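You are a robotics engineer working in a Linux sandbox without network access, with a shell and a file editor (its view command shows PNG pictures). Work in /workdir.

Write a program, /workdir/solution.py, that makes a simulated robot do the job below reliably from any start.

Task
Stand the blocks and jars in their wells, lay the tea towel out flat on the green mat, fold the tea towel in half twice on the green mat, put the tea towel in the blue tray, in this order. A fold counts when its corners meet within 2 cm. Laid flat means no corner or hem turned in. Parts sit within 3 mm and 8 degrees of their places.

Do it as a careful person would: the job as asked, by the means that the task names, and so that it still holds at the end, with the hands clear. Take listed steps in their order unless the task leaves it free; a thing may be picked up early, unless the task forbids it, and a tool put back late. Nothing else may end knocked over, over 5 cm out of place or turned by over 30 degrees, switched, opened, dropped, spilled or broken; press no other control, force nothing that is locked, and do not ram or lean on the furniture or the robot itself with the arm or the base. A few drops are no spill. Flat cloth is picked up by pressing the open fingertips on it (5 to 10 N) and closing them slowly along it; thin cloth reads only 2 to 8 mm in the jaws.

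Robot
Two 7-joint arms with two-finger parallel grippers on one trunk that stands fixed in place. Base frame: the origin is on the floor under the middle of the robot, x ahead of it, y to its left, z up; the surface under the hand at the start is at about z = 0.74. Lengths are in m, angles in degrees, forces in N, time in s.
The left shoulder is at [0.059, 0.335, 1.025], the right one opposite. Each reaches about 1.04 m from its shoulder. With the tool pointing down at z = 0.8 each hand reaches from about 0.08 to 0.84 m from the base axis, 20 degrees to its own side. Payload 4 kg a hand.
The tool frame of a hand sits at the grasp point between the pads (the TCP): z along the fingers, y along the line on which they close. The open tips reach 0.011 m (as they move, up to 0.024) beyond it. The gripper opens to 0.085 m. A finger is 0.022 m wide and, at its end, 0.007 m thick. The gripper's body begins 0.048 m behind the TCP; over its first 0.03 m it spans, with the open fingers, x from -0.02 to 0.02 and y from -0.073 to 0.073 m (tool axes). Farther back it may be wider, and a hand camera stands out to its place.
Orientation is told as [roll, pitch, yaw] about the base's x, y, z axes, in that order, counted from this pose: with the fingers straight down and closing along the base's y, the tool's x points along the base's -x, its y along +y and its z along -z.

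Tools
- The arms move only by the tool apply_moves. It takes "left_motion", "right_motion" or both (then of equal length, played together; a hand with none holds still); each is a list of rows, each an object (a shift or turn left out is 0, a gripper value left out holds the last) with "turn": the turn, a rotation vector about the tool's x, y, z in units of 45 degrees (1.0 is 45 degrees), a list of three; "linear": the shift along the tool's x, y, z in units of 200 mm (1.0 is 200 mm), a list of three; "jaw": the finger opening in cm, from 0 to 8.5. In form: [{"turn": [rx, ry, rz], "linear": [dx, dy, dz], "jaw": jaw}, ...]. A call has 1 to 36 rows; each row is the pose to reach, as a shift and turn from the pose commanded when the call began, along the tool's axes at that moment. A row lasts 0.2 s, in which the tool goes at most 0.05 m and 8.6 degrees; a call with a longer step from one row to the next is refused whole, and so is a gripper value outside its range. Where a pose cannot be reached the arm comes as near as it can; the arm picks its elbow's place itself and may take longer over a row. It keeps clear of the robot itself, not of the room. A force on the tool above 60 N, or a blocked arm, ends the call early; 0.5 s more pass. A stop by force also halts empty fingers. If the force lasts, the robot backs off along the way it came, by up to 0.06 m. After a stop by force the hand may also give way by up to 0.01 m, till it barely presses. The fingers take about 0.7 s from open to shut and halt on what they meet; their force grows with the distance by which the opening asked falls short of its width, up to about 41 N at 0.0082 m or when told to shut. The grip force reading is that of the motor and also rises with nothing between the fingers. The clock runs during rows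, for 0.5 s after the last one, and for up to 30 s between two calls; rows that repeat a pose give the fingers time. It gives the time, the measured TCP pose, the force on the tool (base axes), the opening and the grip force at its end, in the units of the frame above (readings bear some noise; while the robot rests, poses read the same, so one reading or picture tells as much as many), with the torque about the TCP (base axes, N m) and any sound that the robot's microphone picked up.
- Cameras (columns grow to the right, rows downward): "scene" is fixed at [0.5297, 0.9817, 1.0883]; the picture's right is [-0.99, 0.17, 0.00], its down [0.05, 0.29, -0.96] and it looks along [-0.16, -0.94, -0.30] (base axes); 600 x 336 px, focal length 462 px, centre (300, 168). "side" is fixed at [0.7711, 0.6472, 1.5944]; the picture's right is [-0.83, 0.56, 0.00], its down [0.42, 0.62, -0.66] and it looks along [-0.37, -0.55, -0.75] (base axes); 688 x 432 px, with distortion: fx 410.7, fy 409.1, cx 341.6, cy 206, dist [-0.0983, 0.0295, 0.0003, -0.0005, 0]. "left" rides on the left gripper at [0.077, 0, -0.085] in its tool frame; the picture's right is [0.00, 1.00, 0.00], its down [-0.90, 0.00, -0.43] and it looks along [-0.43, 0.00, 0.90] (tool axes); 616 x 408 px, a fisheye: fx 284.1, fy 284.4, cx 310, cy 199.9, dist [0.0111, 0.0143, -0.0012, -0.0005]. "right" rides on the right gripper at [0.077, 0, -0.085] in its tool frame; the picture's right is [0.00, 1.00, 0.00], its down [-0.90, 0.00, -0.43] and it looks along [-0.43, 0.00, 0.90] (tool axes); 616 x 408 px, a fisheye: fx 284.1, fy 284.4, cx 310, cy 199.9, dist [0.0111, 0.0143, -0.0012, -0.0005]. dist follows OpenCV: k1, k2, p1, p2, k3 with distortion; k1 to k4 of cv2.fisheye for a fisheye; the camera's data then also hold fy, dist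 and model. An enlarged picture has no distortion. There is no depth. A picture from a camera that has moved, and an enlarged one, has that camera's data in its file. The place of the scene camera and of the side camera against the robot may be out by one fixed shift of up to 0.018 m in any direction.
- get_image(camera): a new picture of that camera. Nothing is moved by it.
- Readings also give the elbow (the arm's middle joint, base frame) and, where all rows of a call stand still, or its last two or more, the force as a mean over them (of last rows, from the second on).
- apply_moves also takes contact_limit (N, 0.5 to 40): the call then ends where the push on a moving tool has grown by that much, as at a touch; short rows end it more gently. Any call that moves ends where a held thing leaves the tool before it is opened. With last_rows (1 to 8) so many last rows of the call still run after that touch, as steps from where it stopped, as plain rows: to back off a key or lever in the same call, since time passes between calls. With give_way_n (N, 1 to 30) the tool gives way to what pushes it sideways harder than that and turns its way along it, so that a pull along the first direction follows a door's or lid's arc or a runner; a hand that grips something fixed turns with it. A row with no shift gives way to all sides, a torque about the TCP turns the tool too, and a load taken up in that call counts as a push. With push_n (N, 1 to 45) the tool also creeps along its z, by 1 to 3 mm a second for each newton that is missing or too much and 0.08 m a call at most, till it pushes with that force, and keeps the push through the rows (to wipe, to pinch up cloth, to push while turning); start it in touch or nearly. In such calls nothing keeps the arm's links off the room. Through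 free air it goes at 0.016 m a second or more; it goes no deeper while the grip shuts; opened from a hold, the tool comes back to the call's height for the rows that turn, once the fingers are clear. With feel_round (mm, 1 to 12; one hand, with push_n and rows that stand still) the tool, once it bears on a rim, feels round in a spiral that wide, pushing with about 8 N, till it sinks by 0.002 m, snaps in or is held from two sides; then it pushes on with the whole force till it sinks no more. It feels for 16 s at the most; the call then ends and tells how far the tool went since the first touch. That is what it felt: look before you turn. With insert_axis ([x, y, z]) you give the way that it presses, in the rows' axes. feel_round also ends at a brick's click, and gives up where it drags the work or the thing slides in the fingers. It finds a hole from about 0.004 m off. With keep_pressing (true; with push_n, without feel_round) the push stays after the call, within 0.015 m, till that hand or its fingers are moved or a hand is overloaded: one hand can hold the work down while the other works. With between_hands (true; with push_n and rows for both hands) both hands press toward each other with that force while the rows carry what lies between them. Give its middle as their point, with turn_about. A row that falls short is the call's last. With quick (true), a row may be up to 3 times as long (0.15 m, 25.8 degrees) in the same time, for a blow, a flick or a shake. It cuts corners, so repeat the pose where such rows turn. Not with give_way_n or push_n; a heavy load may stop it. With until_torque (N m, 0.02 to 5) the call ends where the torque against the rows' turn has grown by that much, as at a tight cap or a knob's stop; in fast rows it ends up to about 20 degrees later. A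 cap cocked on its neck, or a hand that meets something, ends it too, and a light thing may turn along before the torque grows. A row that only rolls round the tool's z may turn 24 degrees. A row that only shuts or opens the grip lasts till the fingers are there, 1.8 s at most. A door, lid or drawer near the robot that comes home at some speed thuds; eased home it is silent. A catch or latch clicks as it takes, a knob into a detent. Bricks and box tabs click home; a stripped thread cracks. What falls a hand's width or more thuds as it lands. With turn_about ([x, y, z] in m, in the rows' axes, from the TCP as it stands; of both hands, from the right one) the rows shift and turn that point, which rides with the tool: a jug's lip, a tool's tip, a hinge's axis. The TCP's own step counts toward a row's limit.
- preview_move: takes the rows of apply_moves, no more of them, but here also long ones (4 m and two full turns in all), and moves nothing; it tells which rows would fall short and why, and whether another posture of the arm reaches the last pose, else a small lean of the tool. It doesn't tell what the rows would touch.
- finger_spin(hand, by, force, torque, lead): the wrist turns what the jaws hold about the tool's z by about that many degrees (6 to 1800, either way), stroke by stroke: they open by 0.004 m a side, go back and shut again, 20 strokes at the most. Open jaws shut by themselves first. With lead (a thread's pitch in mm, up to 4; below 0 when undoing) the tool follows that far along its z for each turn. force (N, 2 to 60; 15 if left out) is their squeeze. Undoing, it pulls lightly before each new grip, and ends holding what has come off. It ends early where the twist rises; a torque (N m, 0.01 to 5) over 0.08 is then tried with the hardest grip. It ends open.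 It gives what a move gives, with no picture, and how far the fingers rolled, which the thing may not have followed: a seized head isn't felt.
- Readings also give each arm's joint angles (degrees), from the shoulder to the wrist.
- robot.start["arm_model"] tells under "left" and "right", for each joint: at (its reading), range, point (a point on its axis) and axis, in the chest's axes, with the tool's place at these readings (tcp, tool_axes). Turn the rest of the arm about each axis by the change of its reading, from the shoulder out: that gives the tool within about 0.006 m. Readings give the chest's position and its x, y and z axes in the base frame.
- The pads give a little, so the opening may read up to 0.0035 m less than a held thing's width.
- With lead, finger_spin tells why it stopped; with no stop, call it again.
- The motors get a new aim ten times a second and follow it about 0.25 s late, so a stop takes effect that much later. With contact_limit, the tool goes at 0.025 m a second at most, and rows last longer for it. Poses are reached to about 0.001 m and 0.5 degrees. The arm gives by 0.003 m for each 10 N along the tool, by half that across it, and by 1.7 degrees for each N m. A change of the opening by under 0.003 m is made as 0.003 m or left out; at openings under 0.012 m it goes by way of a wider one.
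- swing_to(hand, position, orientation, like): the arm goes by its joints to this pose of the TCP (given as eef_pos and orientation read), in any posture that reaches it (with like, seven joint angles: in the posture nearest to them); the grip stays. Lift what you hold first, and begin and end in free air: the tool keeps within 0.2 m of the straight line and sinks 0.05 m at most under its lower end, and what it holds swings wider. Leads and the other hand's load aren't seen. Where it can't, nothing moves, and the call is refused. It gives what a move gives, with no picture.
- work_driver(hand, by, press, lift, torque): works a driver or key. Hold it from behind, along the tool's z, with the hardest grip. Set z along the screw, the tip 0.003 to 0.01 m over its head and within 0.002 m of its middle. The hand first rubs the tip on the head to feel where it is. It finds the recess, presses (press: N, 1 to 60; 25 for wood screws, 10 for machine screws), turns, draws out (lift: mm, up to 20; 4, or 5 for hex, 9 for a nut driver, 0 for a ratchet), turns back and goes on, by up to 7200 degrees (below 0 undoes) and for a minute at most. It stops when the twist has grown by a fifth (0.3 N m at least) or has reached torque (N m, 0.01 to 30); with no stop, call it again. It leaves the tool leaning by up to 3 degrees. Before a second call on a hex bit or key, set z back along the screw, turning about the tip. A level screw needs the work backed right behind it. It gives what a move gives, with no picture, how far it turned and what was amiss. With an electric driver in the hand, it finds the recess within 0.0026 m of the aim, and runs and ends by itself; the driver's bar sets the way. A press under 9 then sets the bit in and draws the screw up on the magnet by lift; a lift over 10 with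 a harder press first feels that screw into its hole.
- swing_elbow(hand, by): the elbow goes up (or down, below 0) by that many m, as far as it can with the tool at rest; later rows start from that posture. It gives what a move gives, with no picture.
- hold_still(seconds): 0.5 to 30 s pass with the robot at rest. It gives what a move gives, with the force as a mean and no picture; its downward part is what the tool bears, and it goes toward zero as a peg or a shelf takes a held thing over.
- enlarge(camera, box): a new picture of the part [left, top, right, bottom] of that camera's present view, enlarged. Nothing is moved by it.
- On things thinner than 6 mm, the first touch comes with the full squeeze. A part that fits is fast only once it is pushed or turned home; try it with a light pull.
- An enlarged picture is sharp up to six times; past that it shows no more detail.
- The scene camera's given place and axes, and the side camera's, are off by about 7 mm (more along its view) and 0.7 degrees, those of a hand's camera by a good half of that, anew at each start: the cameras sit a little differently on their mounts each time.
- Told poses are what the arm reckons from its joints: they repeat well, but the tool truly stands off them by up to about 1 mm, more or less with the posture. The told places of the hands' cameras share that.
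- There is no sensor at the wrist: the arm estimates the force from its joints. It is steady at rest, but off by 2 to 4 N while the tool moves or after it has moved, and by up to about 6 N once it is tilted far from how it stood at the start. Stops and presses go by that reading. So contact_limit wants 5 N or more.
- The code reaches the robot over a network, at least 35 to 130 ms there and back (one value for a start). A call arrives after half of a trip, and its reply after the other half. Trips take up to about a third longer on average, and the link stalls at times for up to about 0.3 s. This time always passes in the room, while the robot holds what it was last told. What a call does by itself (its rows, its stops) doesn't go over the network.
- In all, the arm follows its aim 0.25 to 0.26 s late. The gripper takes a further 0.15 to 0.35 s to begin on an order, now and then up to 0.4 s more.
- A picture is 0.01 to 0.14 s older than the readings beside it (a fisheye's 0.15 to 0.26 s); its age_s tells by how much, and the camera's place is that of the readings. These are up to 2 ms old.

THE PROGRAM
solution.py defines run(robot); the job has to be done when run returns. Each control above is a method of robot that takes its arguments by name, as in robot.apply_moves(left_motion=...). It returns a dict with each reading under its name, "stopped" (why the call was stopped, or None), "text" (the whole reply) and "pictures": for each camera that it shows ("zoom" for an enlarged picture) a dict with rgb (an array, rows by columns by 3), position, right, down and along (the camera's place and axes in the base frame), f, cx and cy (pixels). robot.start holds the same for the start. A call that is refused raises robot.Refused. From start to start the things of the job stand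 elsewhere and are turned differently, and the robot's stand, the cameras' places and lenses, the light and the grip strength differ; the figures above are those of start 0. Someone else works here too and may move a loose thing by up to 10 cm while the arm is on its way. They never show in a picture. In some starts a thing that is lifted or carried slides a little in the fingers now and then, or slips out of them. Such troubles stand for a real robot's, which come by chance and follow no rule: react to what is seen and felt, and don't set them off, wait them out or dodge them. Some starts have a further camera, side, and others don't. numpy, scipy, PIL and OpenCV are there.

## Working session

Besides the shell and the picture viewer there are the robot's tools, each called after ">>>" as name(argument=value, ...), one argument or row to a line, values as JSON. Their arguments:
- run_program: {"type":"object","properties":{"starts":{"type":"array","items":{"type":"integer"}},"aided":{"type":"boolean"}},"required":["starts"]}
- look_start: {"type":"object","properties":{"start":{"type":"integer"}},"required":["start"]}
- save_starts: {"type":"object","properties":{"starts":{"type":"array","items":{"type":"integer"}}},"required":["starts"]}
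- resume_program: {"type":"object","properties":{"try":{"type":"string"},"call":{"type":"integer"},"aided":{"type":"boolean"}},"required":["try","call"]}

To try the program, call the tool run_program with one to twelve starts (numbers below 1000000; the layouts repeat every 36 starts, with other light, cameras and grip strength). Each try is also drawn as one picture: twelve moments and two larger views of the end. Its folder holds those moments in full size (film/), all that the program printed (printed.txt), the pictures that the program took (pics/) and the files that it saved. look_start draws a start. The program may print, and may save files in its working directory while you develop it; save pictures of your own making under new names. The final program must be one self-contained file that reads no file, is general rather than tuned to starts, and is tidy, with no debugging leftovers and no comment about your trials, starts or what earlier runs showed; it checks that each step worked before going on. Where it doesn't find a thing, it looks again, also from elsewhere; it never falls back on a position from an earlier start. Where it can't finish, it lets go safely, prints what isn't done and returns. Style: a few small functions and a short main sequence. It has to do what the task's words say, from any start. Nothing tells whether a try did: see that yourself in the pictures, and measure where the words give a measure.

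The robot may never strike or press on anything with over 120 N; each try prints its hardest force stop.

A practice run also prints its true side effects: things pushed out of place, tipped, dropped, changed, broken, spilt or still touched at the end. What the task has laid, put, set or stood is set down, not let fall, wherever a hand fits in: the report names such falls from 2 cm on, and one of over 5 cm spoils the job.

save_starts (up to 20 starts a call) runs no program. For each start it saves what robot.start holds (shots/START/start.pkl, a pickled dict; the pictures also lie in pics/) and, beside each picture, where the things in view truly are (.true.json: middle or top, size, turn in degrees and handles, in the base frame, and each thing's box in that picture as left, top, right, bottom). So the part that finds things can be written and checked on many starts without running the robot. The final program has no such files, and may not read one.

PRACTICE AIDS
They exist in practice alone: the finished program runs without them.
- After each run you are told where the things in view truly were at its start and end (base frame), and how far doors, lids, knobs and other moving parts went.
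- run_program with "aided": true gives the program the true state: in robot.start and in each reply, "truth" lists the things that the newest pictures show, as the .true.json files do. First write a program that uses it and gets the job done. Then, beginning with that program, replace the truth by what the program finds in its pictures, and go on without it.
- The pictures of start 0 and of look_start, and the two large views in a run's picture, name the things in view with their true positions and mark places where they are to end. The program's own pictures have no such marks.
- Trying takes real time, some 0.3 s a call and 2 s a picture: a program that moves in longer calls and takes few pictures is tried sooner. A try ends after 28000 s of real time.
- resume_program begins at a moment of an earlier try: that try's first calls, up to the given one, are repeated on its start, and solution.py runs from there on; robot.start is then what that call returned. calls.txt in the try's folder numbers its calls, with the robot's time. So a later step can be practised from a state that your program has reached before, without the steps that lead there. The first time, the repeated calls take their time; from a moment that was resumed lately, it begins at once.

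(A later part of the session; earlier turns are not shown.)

>>> run_program(
  starts=[4,5,12,21,36,39,46,49,74,81,94,97],
  aided=true,
)

```text
start 4: the program ran to its end; ended at 879 s after 363 calls; force stops 0; side effects: none; picture: runs/021_start4/film.png
truly, at the start (base frame, m): round printing block middle [0.394, 0.331, 0.769], turned -90.0 degrees; square printing block middle [0.242, 0.48, 0.769], turned -112.0 degrees; oblong printing block middle [0.373, 0.395, 0.769], turned -82.0 degrees; three-sided printing block middle [0.273, 0.334, 0.769], turned -85.0 degrees; six-sided printing block middle [0.386, 0.456, 0.769], turned -8.0 degrees; ink jar middle [0.348, 0.268, 0.752], turned -177.0 degrees; ink jar middle [0.324, 0.442, 0.77], turned 127.0 degrees; tea towel middle [0.469, 0.083, 0.76], its own corners [[0.474, -0.05, 0.741], [0.528, 0.093, 0.742], [0.4, 0.171, 0.741], [0.475, 0.005, 0.781]], 23% lying open; green mat top [0.403, 0.02, 0.74], turned -90.0 degrees; linen tray top [0.345, -0.342, 0.744], turned -94.0 degrees; printing block holder middle [0.498, 0.395, 0.758], turned -90.0 degrees; printing set board middle [0.413, 0.395, 0.748], turned -90.0 degrees
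truly, at the end (base frame, m): round printing block middle [0.451, 0.446, 0.775], turned -77.0 degrees; square printing block middle [0.451, 0.395, 0.775], turned 179.0 degrees; oblong printing block middle [0.456, 0.343, 0.775], turned -90.0 degrees; three-sided printing block middle [0.503, 0.439, 0.775], turned -90.0 degrees; six-sided printing block middle [0.501, 0.387, 0.775], turned -30.0 degrees; ink jar middle [0.549, 0.359, 0.776], turned -13.0 degrees; ink jar middle [0.549, 0.424, 0.776], turned 124.0 degrees; tea towel middle [0.469, 0.083, 0.76], its own corners [[0.474, -0.05, 0.741], [0.528, 0.093, 0.742], [0.4, 0.171, 0.741], [0.475, 0.005, 0.781]], 23% lying open; green mat top [0.403, 0.02, 0.74], turned -90.0 degrees; linen tray top [0.345, -0.342, 0.744], turned -94.0 degrees; printing block holder middle [0.499, 0.394, 0.758], turned -90.0 degrees; printing set board middle [0.414, 0.394, 0.748], turned -90.0 degrees; blue tray middle [0.345, -0.342, 0.755], turned -94.0 degrees
Trying again: the square block does not go into its well.
Trying again: the arm did not arrive (stopped in row 8 (left hand): the held thing left the tool; the commanded pose is now the measured one).

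start 5: the program ran to its end; ended at 521 s after 222 calls; force stops 0; side effects: none; picture: runs/021_start5/film.png
truly, at the start (base frame, m): round printing block middle [0.396, 0.359, 0.769], turned -44.0 degrees; square printing block middle [0.299, 0.51, 0.769], turned 18.0 degrees; oblong printing block middle [0.366, 0.459, 0.769], turned 166.0 degrees; three-sided printing block middle [0.299, 0.304, 0.757], turned -6.0 degrees; six-sided printing block middle [0.364, 0.52, 0.769], turned -21.0 degrees; ink jar middle [0.432, 0.5, 0.77], turned -25.0 degrees; ink jar middle [0.315, 0.445, 0.77], turned -90.0 degrees; tea towel middle [0.496, 0.106, 0.759], its own corners [[0.502, -0.041, 0.741], [0.563, 0.095, 0.741], [0.438, 0.203, 0.741], [0.43, 0.088, 0.741]], 25% lying open; green mat top [0.453, 0.07, 0.74], turned -90.0 degrees; linen tray top [0.383, -0.333, 0.744], turned -89.0 degrees; printing block holder middle [0.548, 0.445, 0.758], turned -90.0 degrees; printing set board middle [0.463, 0.445, 0.748], turned -90.0 degrees
truly, at the end (base frame, m): round printing block middle [0.502, 0.497, 0.775], turned -34.0 degrees; square printing block middle [0.502, 0.445, 0.775], turned 0.0 degrees; oblong printing block middle [0.508, 0.393, 0.775], turned 90.0 degrees; three-sided printing block middle [0.544, 0.495, 0.775], turned 29.0 degrees; six-sided printing block middle [0.552, 0.437, 0.775], turned -30.0 degrees; ink jar middle [0.6, 0.475, 0.776], turned -41.0 degrees; ink jar middle [0.6, 0.41, 0.776], turned -99.0 degrees; tea towel middle [0.496, 0.106, 0.759], its own corners [[0.502, -0.041, 0.741], [0.563, 0.095, 0.741], [0.438, 0.203, 0.741], [0.43, 0.088, 0.741]], 25% lying open; green mat top [0.453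, 0.07, 0.74], turned -90.0 degrees; linen tray top [0.383, -0.333, 0.744], turned -89.0 degrees; printing block holder middle [0.55, 0.445, 0.758], turned -90.0 degrees; printing set board middle [0.464, 0.445, 0.748], turned -90.0 degrees; blue tray middle [0.383, -0.333, 0.755], turned -89.0 degrees

start 12: the program ran to its end; ended at 594 s after 259 calls; force stops 0; side effects: none; picture: runs/021_start12/film.png
truly, at the start (base frame, m): round printing block middle [0.418, 0.435, 0.769], turned -90.0 degrees; square printing block middle [0.274, 0.587, 0.764], turned 61.0 degrees; oblong printing block middle [0.437, 0.497, 0.769], turned -61.0 degrees; three-sided printing block middle [0.324, 0.418, 0.769], turned 106.0 degrees; six-sided printing block middle [0.405, 0.603, 0.765], turned 132.0 degrees; ink jar middle [0.368, 0.495, 0.77], turned -90.0 degrees; ink jar middle [0.315, 0.495, 0.77], turned -90.0 degrees; tea towel middle [0.504, 0.149, 0.762], its own corners [[0.54, 0.007, 0.741], [0.554, 0.171, 0.741], [0.4, 0.222, 0.741], [0.529, 0.178, 0.821]], 21% lying open; green mat top [0.453, 0.12, 0.74], turned -90.0 degrees; linen tray top [0.382, -0.324, 0.744], turned -91.0 degrees; printing set board middle [0.463, 0.495, 0.748], turned -90.0 degrees; printing block holder middle [0.548, 0.495, 0.758], turned -90.0 degrees; blue tray middle [0.382, -0.324, 0.755], turned -91.0 degrees
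truly, at the end (base frame, m): round printing block middle [0.501, 0.546, 0.775], turned -79.0 degrees; square printing block middle [0.501, 0.495, 0.775], turned 0.0 degrees; oblong printing block middle [0.507, 0.442, 0.775], turned -91.0 degrees; three-sided printing block middle [0.542, 0.534, 0.775], turned 150.0 degrees; six-sided printing block middle [0.55, 0.486, 0.775], turned 90.0 degrees; ink jar middle [0.599, 0.461, 0.776], turned -90.0 degrees; ink jar middle [0.599, 0.524, 0.776], turned -102.0 degrees; tea towel middle [0.504, 0.149, 0.762], its own corners [[0.54, 0.007, 0.741], [0.554, 0.171, 0.741], [0.4, 0.222, 0.741], [0.529, 0.178, 0.821]], 21% lying open; green mat top [0.453, 0.12, 0.74], turned -90.0 degrees; linen tray top [0.382, -0.324, 0.744], turned -91.0 degrees; blue tray middle [0.382, -0.324, 0.755], turned -91.0 degrees; printing set board middle [0.463, 0.495, 0.748], turned -90.0 degrees; printing block holder middle [0.549, 0.495, 0.758], turned -90.0 degrees; purple t-shirt middle [0.46, -0.78, 0.762], its own corners (two of the hem, then the upper outer ends) [[0.409, -0.803, 0.743], [0.464, -0.774, 0.742], [0.492, -0.842, 0.741], [0.416, -0.665, 0.741]], the middle of its top edge [0.505, -0.745, 0.742], 22% lying open
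Trying again: a part is not where it was seen.

start 21: the program ran to its end; ended at 567 s after 238 calls; force stops 0; side effects: none; picture: runs/021_start21/film.png
truly, at the start (base frame, m): round printing block middle [0.568, 0.485, 0.769], turned -90.0 degrees; square printing block middle [0.512, 0.585, 0.769], turned 87.0 degrees; oblong printing block middle [0.573, 0.545, 0.769], turned -82.0 degrees; three-sided printing block middle [0.461, 0.44, 0.767], turned -54.0 degrees; six-sided printing block middle [0.575, 0.593, 0.769], turned 27.0 degrees; ink jar middle [0.495, 0.661, 0.752], turned -2.0 degrees; ink jar middle [0.45, 0.551, 0.77], turned 56.0 degrees; tea towel middle [0.679, 0.187, 0.76], its own corners [[0.734, 0.057, 0.741], [0.743, 0.19, 0.742], [0.584, 0.252, 0.741], [0.664, 0.104, 0.785]], 23% lying open; green mat top [0.603, 0.17, 0.74], turned -90.0 degrees; linen tray top [0.533, -0.201, 0.744], turned -90.0 degrees; printing set board middle [0.613, 0.545, 0.748], turned -90.0 degrees; printing block holder middle [0.698, 0.545, 0.758], turned -90.0 degrees; blue tray middle [0.533, -0.201, 0.755], turned -90.0 degrees
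truly, at the end (base frame, m): round printing block middle [0.653, 0.6, 0.775], turned -79.0 degrees; square printing block middle [0.653, 0.548, 0.775], turned 90.0 degrees; oblong printing block middle [0.659, 0.495, 0.775], turned -91.0 degrees; three-sided printing block middle [0.703, 0.593, 0.775], turned -90.0 degrees; six-sided printing block middle [0.703, 0.54, 0.775], turned 32.0 degrees; ink jar middle [0.751, 0.514, 0.776], turned -40.0 degrees; ink jar middle [0.751, 0.578, 0.776], turned 49.0 degrees; tea towel middle [0.679, 0.187, 0.76], its own corners [[0.734, 0.057, 0.741], [0.743, 0.19, 0.742], [0.584, 0.252, 0.741], [0.664, 0.104, 0.785]], 23% lying open; green mat top [0.603, 0.17, 0.74], turned -90.0 degrees; linen tray top [0.533, -0.201, 0.744], turned -90.0 degrees; printing block holder middle [0.701, 0.548, 0.758], turned -90.0 degrees; printing set board middle [0.616, 0.547, 0.748], turned -90.0 degrees; blue tray middle [0.533, -0.201, 0.755], turned -90.0 degrees; purple t-shirt middle [0.61, -0.73, 0.762], its own corners (two of the hem, then the upper outer ends) [[0.559, -0.753, 0.743], [0.614, -0.724, 0.742], [0.642, -0.792, 0.741], [0.566, -0.615, 0.741]], the middle of its top edge [0.655, -0.695, 0.742], 22% lying open

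start 36: the program ran to its end; ended at 334 s after 157 calls; force stops 0; side effects: none; picture: runs/021_start36/film.png
truly, at the start (base frame, m): round printing block middle [0.477, 0.361, 0.769], turned 76.0 degrees; square printing block middle [0.401, 0.518, 0.769], turned 77.0 degrees; oblong printing block middle [0.473, 0.445, 0.769], turned -82.0 degrees; three-sided printing block middle [0.382, 0.391, 0.769], turned -40.0 degrees; six-sided printing block middle [0.463, 0.507, 0.769], turned -78.0 degrees; ink jar middle [0.418, 0.445, 0.77], turned -90.0 degrees; ink jar middle [0.371, 0.456, 0.77], turned -80.0 degrees; tea towel middle [0.538, 0.082, 0.761], its own corners [[0.566, -0.049, 0.741], [0.603, 0.098, 0.741], [0.464, 0.17, 0.741], [0.493, 0.039, 0.741]], 24% lying open; green mat top [0.503, 0.07, 0.74], turned -90.0 degrees; linen tray top [0.437, -0.334, 0.744], turned -88.0 degrees; printing set board middle [0.513, 0.445, 0.748], turned -90.0 degrees; printing block holder middle [0.598, 0.445, 0.758], turned -90.0 degrees; blue tray middle [0.437, -0.334, 0.755], turned -88.0 degrees
truly, at the end (base frame, m): round printing block middle [0.477, 0.361, 0.769], turned 76.0 degrees; square printing block middle [0.401, 0.518, 0.769], turned 77.0 degrees; oblong printing block middle [0.473, 0.445, 0.769], turned -82.0 degrees; three-sided printing block middle [0.382, 0.391, 0.769], turned -40.0 degrees; six-sided printing block middle [0.463, 0.507, 0.769], turned -78.0 degrees; ink jar middle [0.418, 0.445, 0.77], turned -90.0 degrees; ink jar middle [0.371, 0.456, 0.77], turned -80.0 degrees; tea towel middle [0.571, 0.073, 0.741], its own corners [[0.414, -0.156, 0.741], [0.415, 0.299, 0.741], [0.728,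 0.298, 0.741], [0.729, -0.155, 0.741]], 99% lying open; green mat top [0.503, 0.07, 0.74], turned -90.0 degrees; linen tray top [0.437, -0.334, 0.744], turned -88.0 degrees; printing block holder middle [0.598, 0.445, 0.758], turned -90.0 degrees; printing set board middle [0.513, 0.445, 0.748], turned -90.0 degrees; blue tray middle [0.437, -0.334, 0.755], turned -88.0 degrees
Trying again: the towel's next corner does not show.

start 39: the program ran to its end; ended at 503 s after 240 calls; force stops 0; side effects: none; picture: runs/021_start39/film.png
truly, at the start (base frame, m): round printing block middle [0.373, 0.353, 0.769], turned 171.0 degrees; square printing block middle [0.318, 0.538, 0.769], turned -166.0 degrees; oblong printing block middle [0.373, 0.445, 0.769], turned -82.0 degrees; three-sided printing block middle [0.282, 0.391, 0.769], turned -40.0 degrees; six-sided printing block middle [0.386, 0.538, 0.769], turned -64.0 degrees; ink jar middle [0.318, 0.445, 0.77], turned -90.0 degrees; ink jar middle [0.265, 0.445, 0.77], turned -90.0 degrees; tea towel middle [0.449, 0.057, 0.759], its own corners [[0.467, -0.078, 0.741], [0.512, 0.065, 0.741], [0.387, 0.152, 0.741], [0.38, -0.001, 0.743]], 26% lying open; green mat top [0.403, 0.07, 0.74], turned -90.0 degrees; linen tray top [0.343, -0.331, 0.744], turned -87.0 degrees; printing block holder middle [0.498, 0.445, 0.758], turned -90.0 degrees; printing set board middle [0.413, 0.445, 0.748], turned -90.0 degrees
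truly, at the end (base frame, m): round printing block middle [0.373, 0.353, 0.769], turned 171.0 degrees; square printing block middle [0.318, 0.538, 0.769], turned -166.0 degrees; oblong printing block middle [0.373, 0.445, 0.769], turned -82.0 degrees; three-sided printing block middle [0.282, 0.391, 0.769], turned -40.0 degrees; six-sided printing block middle [0.386, 0.538, 0.769], turned -64.0 degrees; ink jar middle [0.318, 0.445, 0.77], turned -90.0 degrees; ink jar middle [0.265, 0.445, 0.77], turned -90.0 degrees; tea towel middle [0.38, 0.086, 0.743], its own corners [[0.519, -0.148, 0.744], [0.502, 0.232, 0.741], [0.242, 0.322, 0.741], [0.213, -0.122, 0.741]], 94% lying open; green mat top [0.403, 0.07, 0.74], turned -90.0 degrees; linen tray top [0.343, -0.333, 0.744], turned -87.0 degrees; blue tray middle [0.343, -0.333, 0.755], turned -87.0 degrees; printing set board middle [0.413, 0.445, 0.748], turned -90.0 degrees; printing block holder middle [0.498, 0.445, 0.758], turned -90.0 degrees
Trying again: the towel's next corner does not show.
Trying again: the towel's next corner does not show.

start 46: the program ran to its end; ended at 424 s after 192 calls; force stops 0; side effects: none; picture: runs/021_start46/film.png
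truly, at the start (base frame, m): round printing block middle [0.496, 0.375, 0.769], turned -91.0 degrees; square printing block middle [0.391, 0.532, 0.769], turned -111.0 degrees; oblong printing block middle [0.523, 0.445, 0.769], turned -82.0 degrees; three-sided printing block middle [0.44, 0.388, 0.769], turned 54.0 degrees; six-sided printing block middle [0.482, 0.554, 0.765], turned -87.0 degrees; ink jar middle [0.545, 0.507, 0.77], turned 98.0 degrees; ink jar middle [0.395, 0.442, 0.77], turned -15.0 degrees; tea towel middle [0.529, 0.127, 0.761], its own corners [[0.584, -0.001, 0.741], [0.591, 0.135, 0.742], [0.438, 0.196, 0.741], [0.463, 0.069, 0.741]], 25% lying open; green mat top [0.553, 0.07, 0.74], turned -90.0 degrees; linen tray top [0.491, -0.356, 0.744], turned -94.0 degrees; printing set board middle [0.563, 0.445, 0.748], turned -90.0 degrees; printing block holder middle [0.648, 0.445, 0.758], turned -90.0 degrees
truly, at the end (base frame, m): round printing block middle [0.496, 0.375, 0.769], turned -91.0 degrees; square printing block middle [0.391, 0.532, 0.769], turned -111.0 degrees; oblong printing block middle [0.523, 0.445, 0.769], turned -82.0 degrees; three-sided printing block middle [0.44, 0.388, 0.769], turned 54.0 degrees; six-sided printing block middle [0.482, 0.554, 0.765], turned -87.0 degrees; ink jar middle [0.545, 0.507, 0.77], turned 98.0 degrees; ink jar middle [0.395, 0.442, 0.77], turned -15.0 degrees; tea towel middle [0.513, 0.069, 0.741], its own corners [[0.667, -0.16, 0.743], [0.665, 0.291, 0.742], [0.354, 0.297, 0.742], [0.357, -0.157, 0.749]], 100% lying open; green mat top [0.553, 0.07, 0.74], turned -90.0 degrees; linen tray top [0.491, -0.356, 0.744], turned -94.0 degrees; blue tray middle [0.491, -0.356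, 0.755], turned -94.0 degrees; printing set board middle [0.563, 0.445, 0.748], turned -90.0 degrees; printing block holder middle [0.648, 0.445, 0.758], turned -90.0 degrees

start 49: the program ran to its end; ended at 518 s after 239 calls; force stops 0; side effects: none; picture: runs/021_start49/film.png
truly, at the start (base frame, m): round printing block middle [0.468, 0.435, 0.769], turned -90.0 degrees; square printing block middle [0.378, 0.557, 0.769], turned -70.0 degrees; oblong printing block middle [0.473, 0.495, 0.769], turned -82.0 degrees; three-sided printing block middle [0.358, 0.422, 0.769], turned 108.0 degrees; six-sided printing block middle [0.45, 0.583, 0.769], turned 59.0 degrees; ink jar middle [0.418, 0.495, 0.77], turned -90.0 degrees; ink jar middle [0.365, 0.495, 0.77], turned -90.0 degrees; tea towel middle [0.472, 0.168, 0.759], its own corners [[0.498, 0.027, 0.741], [0.531, 0.187, 0.741], [0.402, 0.264, 0.741], [0.405, 0.152, 0.741]], 26% lying open; green mat top [0.503, 0.12, 0.74], turned -90.0 degrees; linen tray top [0.436, -0.293, 0.744], turned -87.0 degrees; printing set board middle [0.513, 0.495, 0.748], turned -90.0 degrees; printing block holder middle [0.598, 0.495, 0.758], turned -90.0 degrees
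truly, at the end (base frame, m): round printing block middle [0.468, 0.435, 0.769], turned -90.0 degrees; square printing block middle [0.378, 0.557, 0.769], turned -70.0 degrees; oblong printing block middle [0.473, 0.495, 0.769], turned -82.0 degrees; three-sided printing block middle [0.358, 0.422, 0.769], turned 108.0 degrees; six-sided printing block middle [0.45, 0.583, 0.769], turned 59.0 degrees; ink jar middle [0.418, 0.495, 0.77], turned -90.0 degrees; ink jar middle [0.365, 0.495, 0.77], turned -90.0 degrees; tea towel middle [0.441, -0.291, 0.752], its own corners [[0.477, -0.194, 0.745], [0.425, -0.196, 0.745], [0.504, -0.18, 0.751], [0.52, -0.193, 0.747]], 24% lying open; green mat top [0.503, 0.12, 0.74], turned -90.0 degrees; linen tray top [0.436, -0.293, 0.744], turned -87.0 degrees; blue tray middle [0.436, -0.293, 0.755], turned -87.0 degrees; purple t-shirt middle [0.51, -0.78, 0.762], its own corners (two of the hem, then the upper outer ends) [[0.459, -0.803, 0.743], [0.514, -0.774, 0.742], [0.542, -0.842, 0.741], [0.466, -0.665, 0.741]], the middle of its top edge [0.555, -0.745, 0.742], 22% lying open
Trying again: the towel's next corner does not show.

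start 74: the program ran to its end; ended at 462 s after 207 calls; force stops 0; side effects: none; picture: runs/021_start74/film.png
truly, at the start (base frame, m): round printing block middle [0.525, 0.304, 0.769], turned 104.0 degrees; square printing block middle [0.399, 0.502, 0.766], turned -121.0 degrees; oblong printing block middle [0.523, 0.395, 0.769], turned -82.0 degrees; three-sided printing block middle [0.452, 0.338, 0.769], turned 39.0 degrees; six-sided printing block middle [0.492, 0.505, 0.765], turned -72.0 degrees; ink jar middle [0.546, 0.44, 0.77], turned -177.0 degrees; ink jar middle [0.415, 0.395, 0.77], turned -90.0 degrees; tea towel middle [0.536, 0.034, 0.762], its own corners [[0.577, -0.088, 0.741], [0.58, 0.077, 0.741], [0.445, 0.108, 0.741], [0.5, -0.067, 0.741]], 23% lying open; green mat top [0.553, 0.02, 0.74], turned -90.0 degrees; linen tray top [0.486, -0.36, 0.744], turned -94.0 degrees; printing set board middle [0.563, 0.395, 0.748], turned -90.0 degrees; printing block holder middle [0.648, 0.395, 0.758], turned -90.0 degrees
truly, at the end (base frame, m): round printing block middle [0.525, 0.304, 0.769], turned 104.0 degrees; square printing block middle [0.399, 0.502, 0.766], turned -121.0 degrees; oblong printing block middle [0.523, 0.395, 0.769], turned -82.0 degrees; three-sided printing block middle [0.452, 0.338, 0.769], turned 39.0 degrees; six-sided printing block middle [0.492, 0.505, 0.765], turned -72.0 degrees; ink jar middle [0.546, 0.44, 0.77], turned -177.0 degrees; ink jar middle [0.415, 0.395, 0.77], turned -90.0 degrees; tea towel middle [0.631, 0.035, 0.741], its own corners [[0.477, -0.186, 0.751], [0.479, 0.261, 0.741], [0.791, 0.255, 0.747], [0.786, -0.194, 0.745]], 100% lying open; green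 mat top [0.553, 0.02, 0.74], turned -90.0 degrees; linen tray top [0.485, -0.371, 0.744], turned -92.0 degrees; printing block holder middle [0.648, 0.395, 0.758], turned -90.0 degrees; printing set board middle [0.563, 0.395, 0.748], turned -90.0 degrees; blue tray middle [0.485, -0.371, 0.755], turned -92.0 degrees
Trying again: the towel's next corner does not show.
Trying again: the towel's next corner does not show.

start 81: the program ran to its end; ended at 363 s after 168 calls; force stops 0; side effects: none; picture: runs/021_start81/film.png
truly, at the start (base frame, m): round printing block middle [0.367, 0.415, 0.769], turned -134.0 degrees; square printing block middle [0.257, 0.543, 0.769], turned 34.0 degrees; oblong printing block middle [0.373, 0.495, 0.769], turned -82.0 degrees; three-sided printing block middle [0.246, 0.429, 0.769], turned -151.0 degrees; six-sided printing block middle [0.368, 0.584, 0.769], turned -163.0 degrees; ink jar middle [0.318, 0.495, 0.77], turned -90.0 degrees; ink jar middle [0.309, 0.589, 0.77], turned -3.0 degrees; tea towel middle [0.448, 0.142, 0.758], its own corners [[0.452, -0.008, 0.741], [0.509, 0.159, 0.741], [0.403, 0.249, 0.741], [0.387, 0.127, 0.743]], 27% lying open; green mat top [0.403, 0.12, 0.74], turned -90.0 degrees; linen tray top [0.344, -0.227, 0.744], turned -91.0 degrees; printing block holder middle [0.498, 0.495, 0.758], turned -90.0 degrees; printing set board middle [0.413, 0.495, 0.748], turned -90.0 degrees; blue tray middle [0.344, -0.227, 0.755], turned -91.0 degrees
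truly, at the end (base frame, m): round printing block middle [0.367, 0.415, 0.769], turned -134.0 degrees; square printing block middle [0.257, 0.543, 0.769], turned 34.0 degrees; oblong printing block middle [0.373, 0.495, 0.769], turned -82.0 degrees; three-sided printing block middle [0.246, 0.429, 0.769], turned -151.0 degrees; six-sided printing block middle [0.368, 0.584, 0.769], turned -163.0 degrees; ink jar middle [0.318, 0.495, 0.77], turned -90.0 degrees; ink jar middle [0.309, 0.589, 0.77], turned -3.0 degrees; tea towel middle [0.401, 0.154, 0.741], its own corners [[0.558, -0.074, 0.745], [0.559, 0.381, 0.741], [0.243, 0.381, 0.747], [0.245, -0.072, 0.741]], 100% lying open; green mat top [0.403, 0.12, 0.74], turned -90.0 degrees; linen tray top [0.344, -0.231, 0.744], turned -91.0 degrees; printing block holder middle [0.498, 0.495, 0.758], turned -90.0 degrees; printing set board middle [0.413, 0.495, 0.748], turned -90.0 degrees; blue tray middle [0.344, -0.231, 0.755], turned -91.0 degrees

start 94: the program ran to its end; ended at 489 s after 218 calls; force stops 0; side effects: tea towel is still touched; picture: runs/021_start94/film.png
truly, at the start (base frame, m): round printing block middle [0.568, 0.335, 0.769], turned -90.0 degrees; square printing block middle [0.516, 0.38, 0.769], turned -60.0 degrees; oblong printing block middle [0.573, 0.395, 0.769], turned -82.0 degrees; three-sided printing block middle [0.449, 0.316, 0.769], turned 36.0 degrees; six-sided printing block middle [0.584, 0.504, 0.765], turned -136.0 degrees; ink jar middle [0.572, 0.436, 0.77], turned 118.0 degrees; ink jar middle [0.465, 0.395, 0.77], turned -90.0 degrees; tea towel middle [0.67, 0.123, 0.76], its own corners [[0.652, -0.009, 0.741], [0.728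, 0.104, 0.742], [0.623, 0.228, 0.741], [0.599, 0.097, 0.741]], 24% lying open; green mat top [0.603, 0.02, 0.74], turned -90.0 degrees; linen tray top [0.535, -0.434, 0.744], turned -86.0 degrees; printing set board middle [0.613, 0.395, 0.748], turned -90.0 degrees; printing block holder middle [0.698, 0.395, 0.758], turned -90.0 degrees
truly, at the end (base frame, m): round printing block middle [0.568, 0.335, 0.769], turned -90.0 degrees; square printing block middle [0.516, 0.38, 0.769], turned -60.0 degrees; oblong printing block middle [0.573, 0.395, 0.769], turned -82.0 degrees; three-sided printing block middle [0.449, 0.316, 0.769], turned 36.0 degrees; six-sided printing block middle [0.584, 0.504, 0.765], turned -136.0 degrees; ink jar middle [0.572, 0.436, 0.77], turned 118.0 degrees; ink jar middle [0.465, 0.395, 0.77], turned -90.0 degrees; tea towel middle [0.687, 0.016, 0.746], its own corners [[0.497, 0.206, 0.741], [0.599, -0.222, 0.749], [0.791, -0.188, 0.741], [0.795, 0.26, 0.804]], 80% lying open; green mat top [0.603, 0.02, 0.74], turned -90.0 degrees; linen tray top [0.535, -0.434, 0.744], turned -86.0 degrees; printing block holder middle [0.698, 0.395, 0.758], turned -90.0 degrees; printing set board middle [0.613, 0.395, 0.748], turned -90.0 degrees; blue tray middle [0.535, -0.434, 0.755], turned -86.0 degrees
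Trying again: the towel's next corner does not show.

start 97: the program ran to its end; ended at 348 s after 169 calls; force stops 0; side effects: none; picture: runs/021_start97/film.png
truly, at the start (base frame, m): round printing block middle [0.372, 0.461, 0.769], turned -113.0 degrees; square printing block middle [0.326, 0.514, 0.764], turned -175.0 degrees; oblong printing block middle [0.348, 0.351, 0.769], turned -14.0 degrees; three-sided printing block middle [0.459, 0.348, 0.769], turned 175.0 degrees; six-sided printing block middle [0.47, 0.552, 0.765], turned 157.0 degrees; ink jar middle [0.38, 0.409, 0.77], turned 106.0 degrees; ink jar middle [0.487, 0.446, 0.77], turned -96.0 degrees; tea towel middle [0.527, 0.072, 0.76], its own corners [[0.58, -0.059, 0.741], [0.588, 0.097, 0.742], [0.431, 0.138, 0.741], [0.478, -0.001, 0.744]], 25% lying open; green mat top [0.503, 0.07, 0.74], turned -90.0 degrees; linen tray top [0.439, -0.314, 0.744], turned -92.0 degrees; printing set board middle [0.513, 0.445, 0.748], turned -90.0 degrees; printing block holder middle [0.598, 0.445, 0.758], turned -90.0 degrees; blue tray middle [0.439, -0.314, 0.755], turned -92.0 degrees
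truly, at the end (base frame, m): round printing block middle [0.372, 0.461, 0.769], turned -113.0 degrees; square printing block middle [0.326, 0.514, 0.764], turned -175.0 degrees; oblong printing block middle [0.348, 0.351, 0.769], turned -14.0 degrees; three-sided printing block middle [0.459, 0.348, 0.769], turned 175.0 degrees; six-sided printing block middle [0.47, 0.552, 0.765], turned 157.0 degrees; ink jar middle [0.38, 0.409, 0.77], turned 106.0 degrees; ink jar middle [0.487, 0.446, 0.77], turned -96.0 degrees; tea towel middle [0.472, 0.068, 0.741], its own corners [[0.633, -0.157, 0.741], [0.63, 0.294, 0.742], [0.315, 0.298, 0.741], [0.316, -0.158, 0.741]], 100% lying open; green mat top [0.503, 0.07, 0.74], turned -90.0 degrees; linen tray top [0.439, -0.314, 0.744], turned -92.0 degrees; blue tray middle [0.439, -0.314, 0.755], turned -92.0 degrees; printing set board middle [0.513, 0.445, 0.748], turned -90.0 degrees; printing block holder middle [0.598, 0.445, 0.758], turned -90.0 degrees
```

```bash
cd /workdir; ls; wc -l src/*.py; cat build.sh tl.sh rows.py
```

```text
build.sh
last.sh
lib.sh
mont.py
pics
rows.py
runs
shots
solution.py
src
start0
tl.sh
v
   243 src/core.py
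    70 src/dev.py
   107 src/dev0.py
    14 src/e1.py
    28 src/e2.py
    43 src/e3.py
     8 src/e4.py
    17 src/e5.py
    10 src/e6.py
    14 src/e7.py
    32 src/off.py
   274 src/parts.py
   316 src/seeing.py
   522 src/towel.py
   255 src/vision.py
    20 src/x.py
  1973 total
cd /workdir; cat src/core.py src/vision.py src/seeing.py $(ls src/parts.py 2>/dev/null) src/towel.py src/dev.py src/$1.py > solution.py; python3 -c "import solution" 2>&1 | grep -v "getcwd\|START\|int()" | tail -3; python3 -m pyflakes solution.py 2>/dev/null | head
#!/bin/bash
# towel logs of run number $1
cd /workdir; date
for R in runs/$1_*; do echo "--- $R"; grep -v "^#" $R/log.txt | grep -v "${2:-ZZZ}" | cut -c1-200; grep "short\|REFUSED\|force" $R/log.txt | sed 's/F\[[^]]*\]//g' | cut -c1-330; done
import sys,glob,cv2,numpy as np
from mont import mont
run=sys.argv[1]; n=int(sys.argv[2]); w=int(sys.argv[3]); starts=sys.argv[4:]
ims=[]
for s in starts:
    fs=sorted(glob.glob(f'runs/{run}_start{s}/t*.jpg'))
    fs=fs[1:1+n] if len(fs)>n else fs
    row=[cv2.imread(f) for f in fs]
    for i,f in zip(row,fs): cv2.putText(i,f'{s}:{f[-7:-4]}',(5,40),0,1.3,(0,255,255),3)
    ims+=row+[np.zeros_like(row[0])]*(n-len(row))
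mont(ims,n,'v/m.png',w)
```

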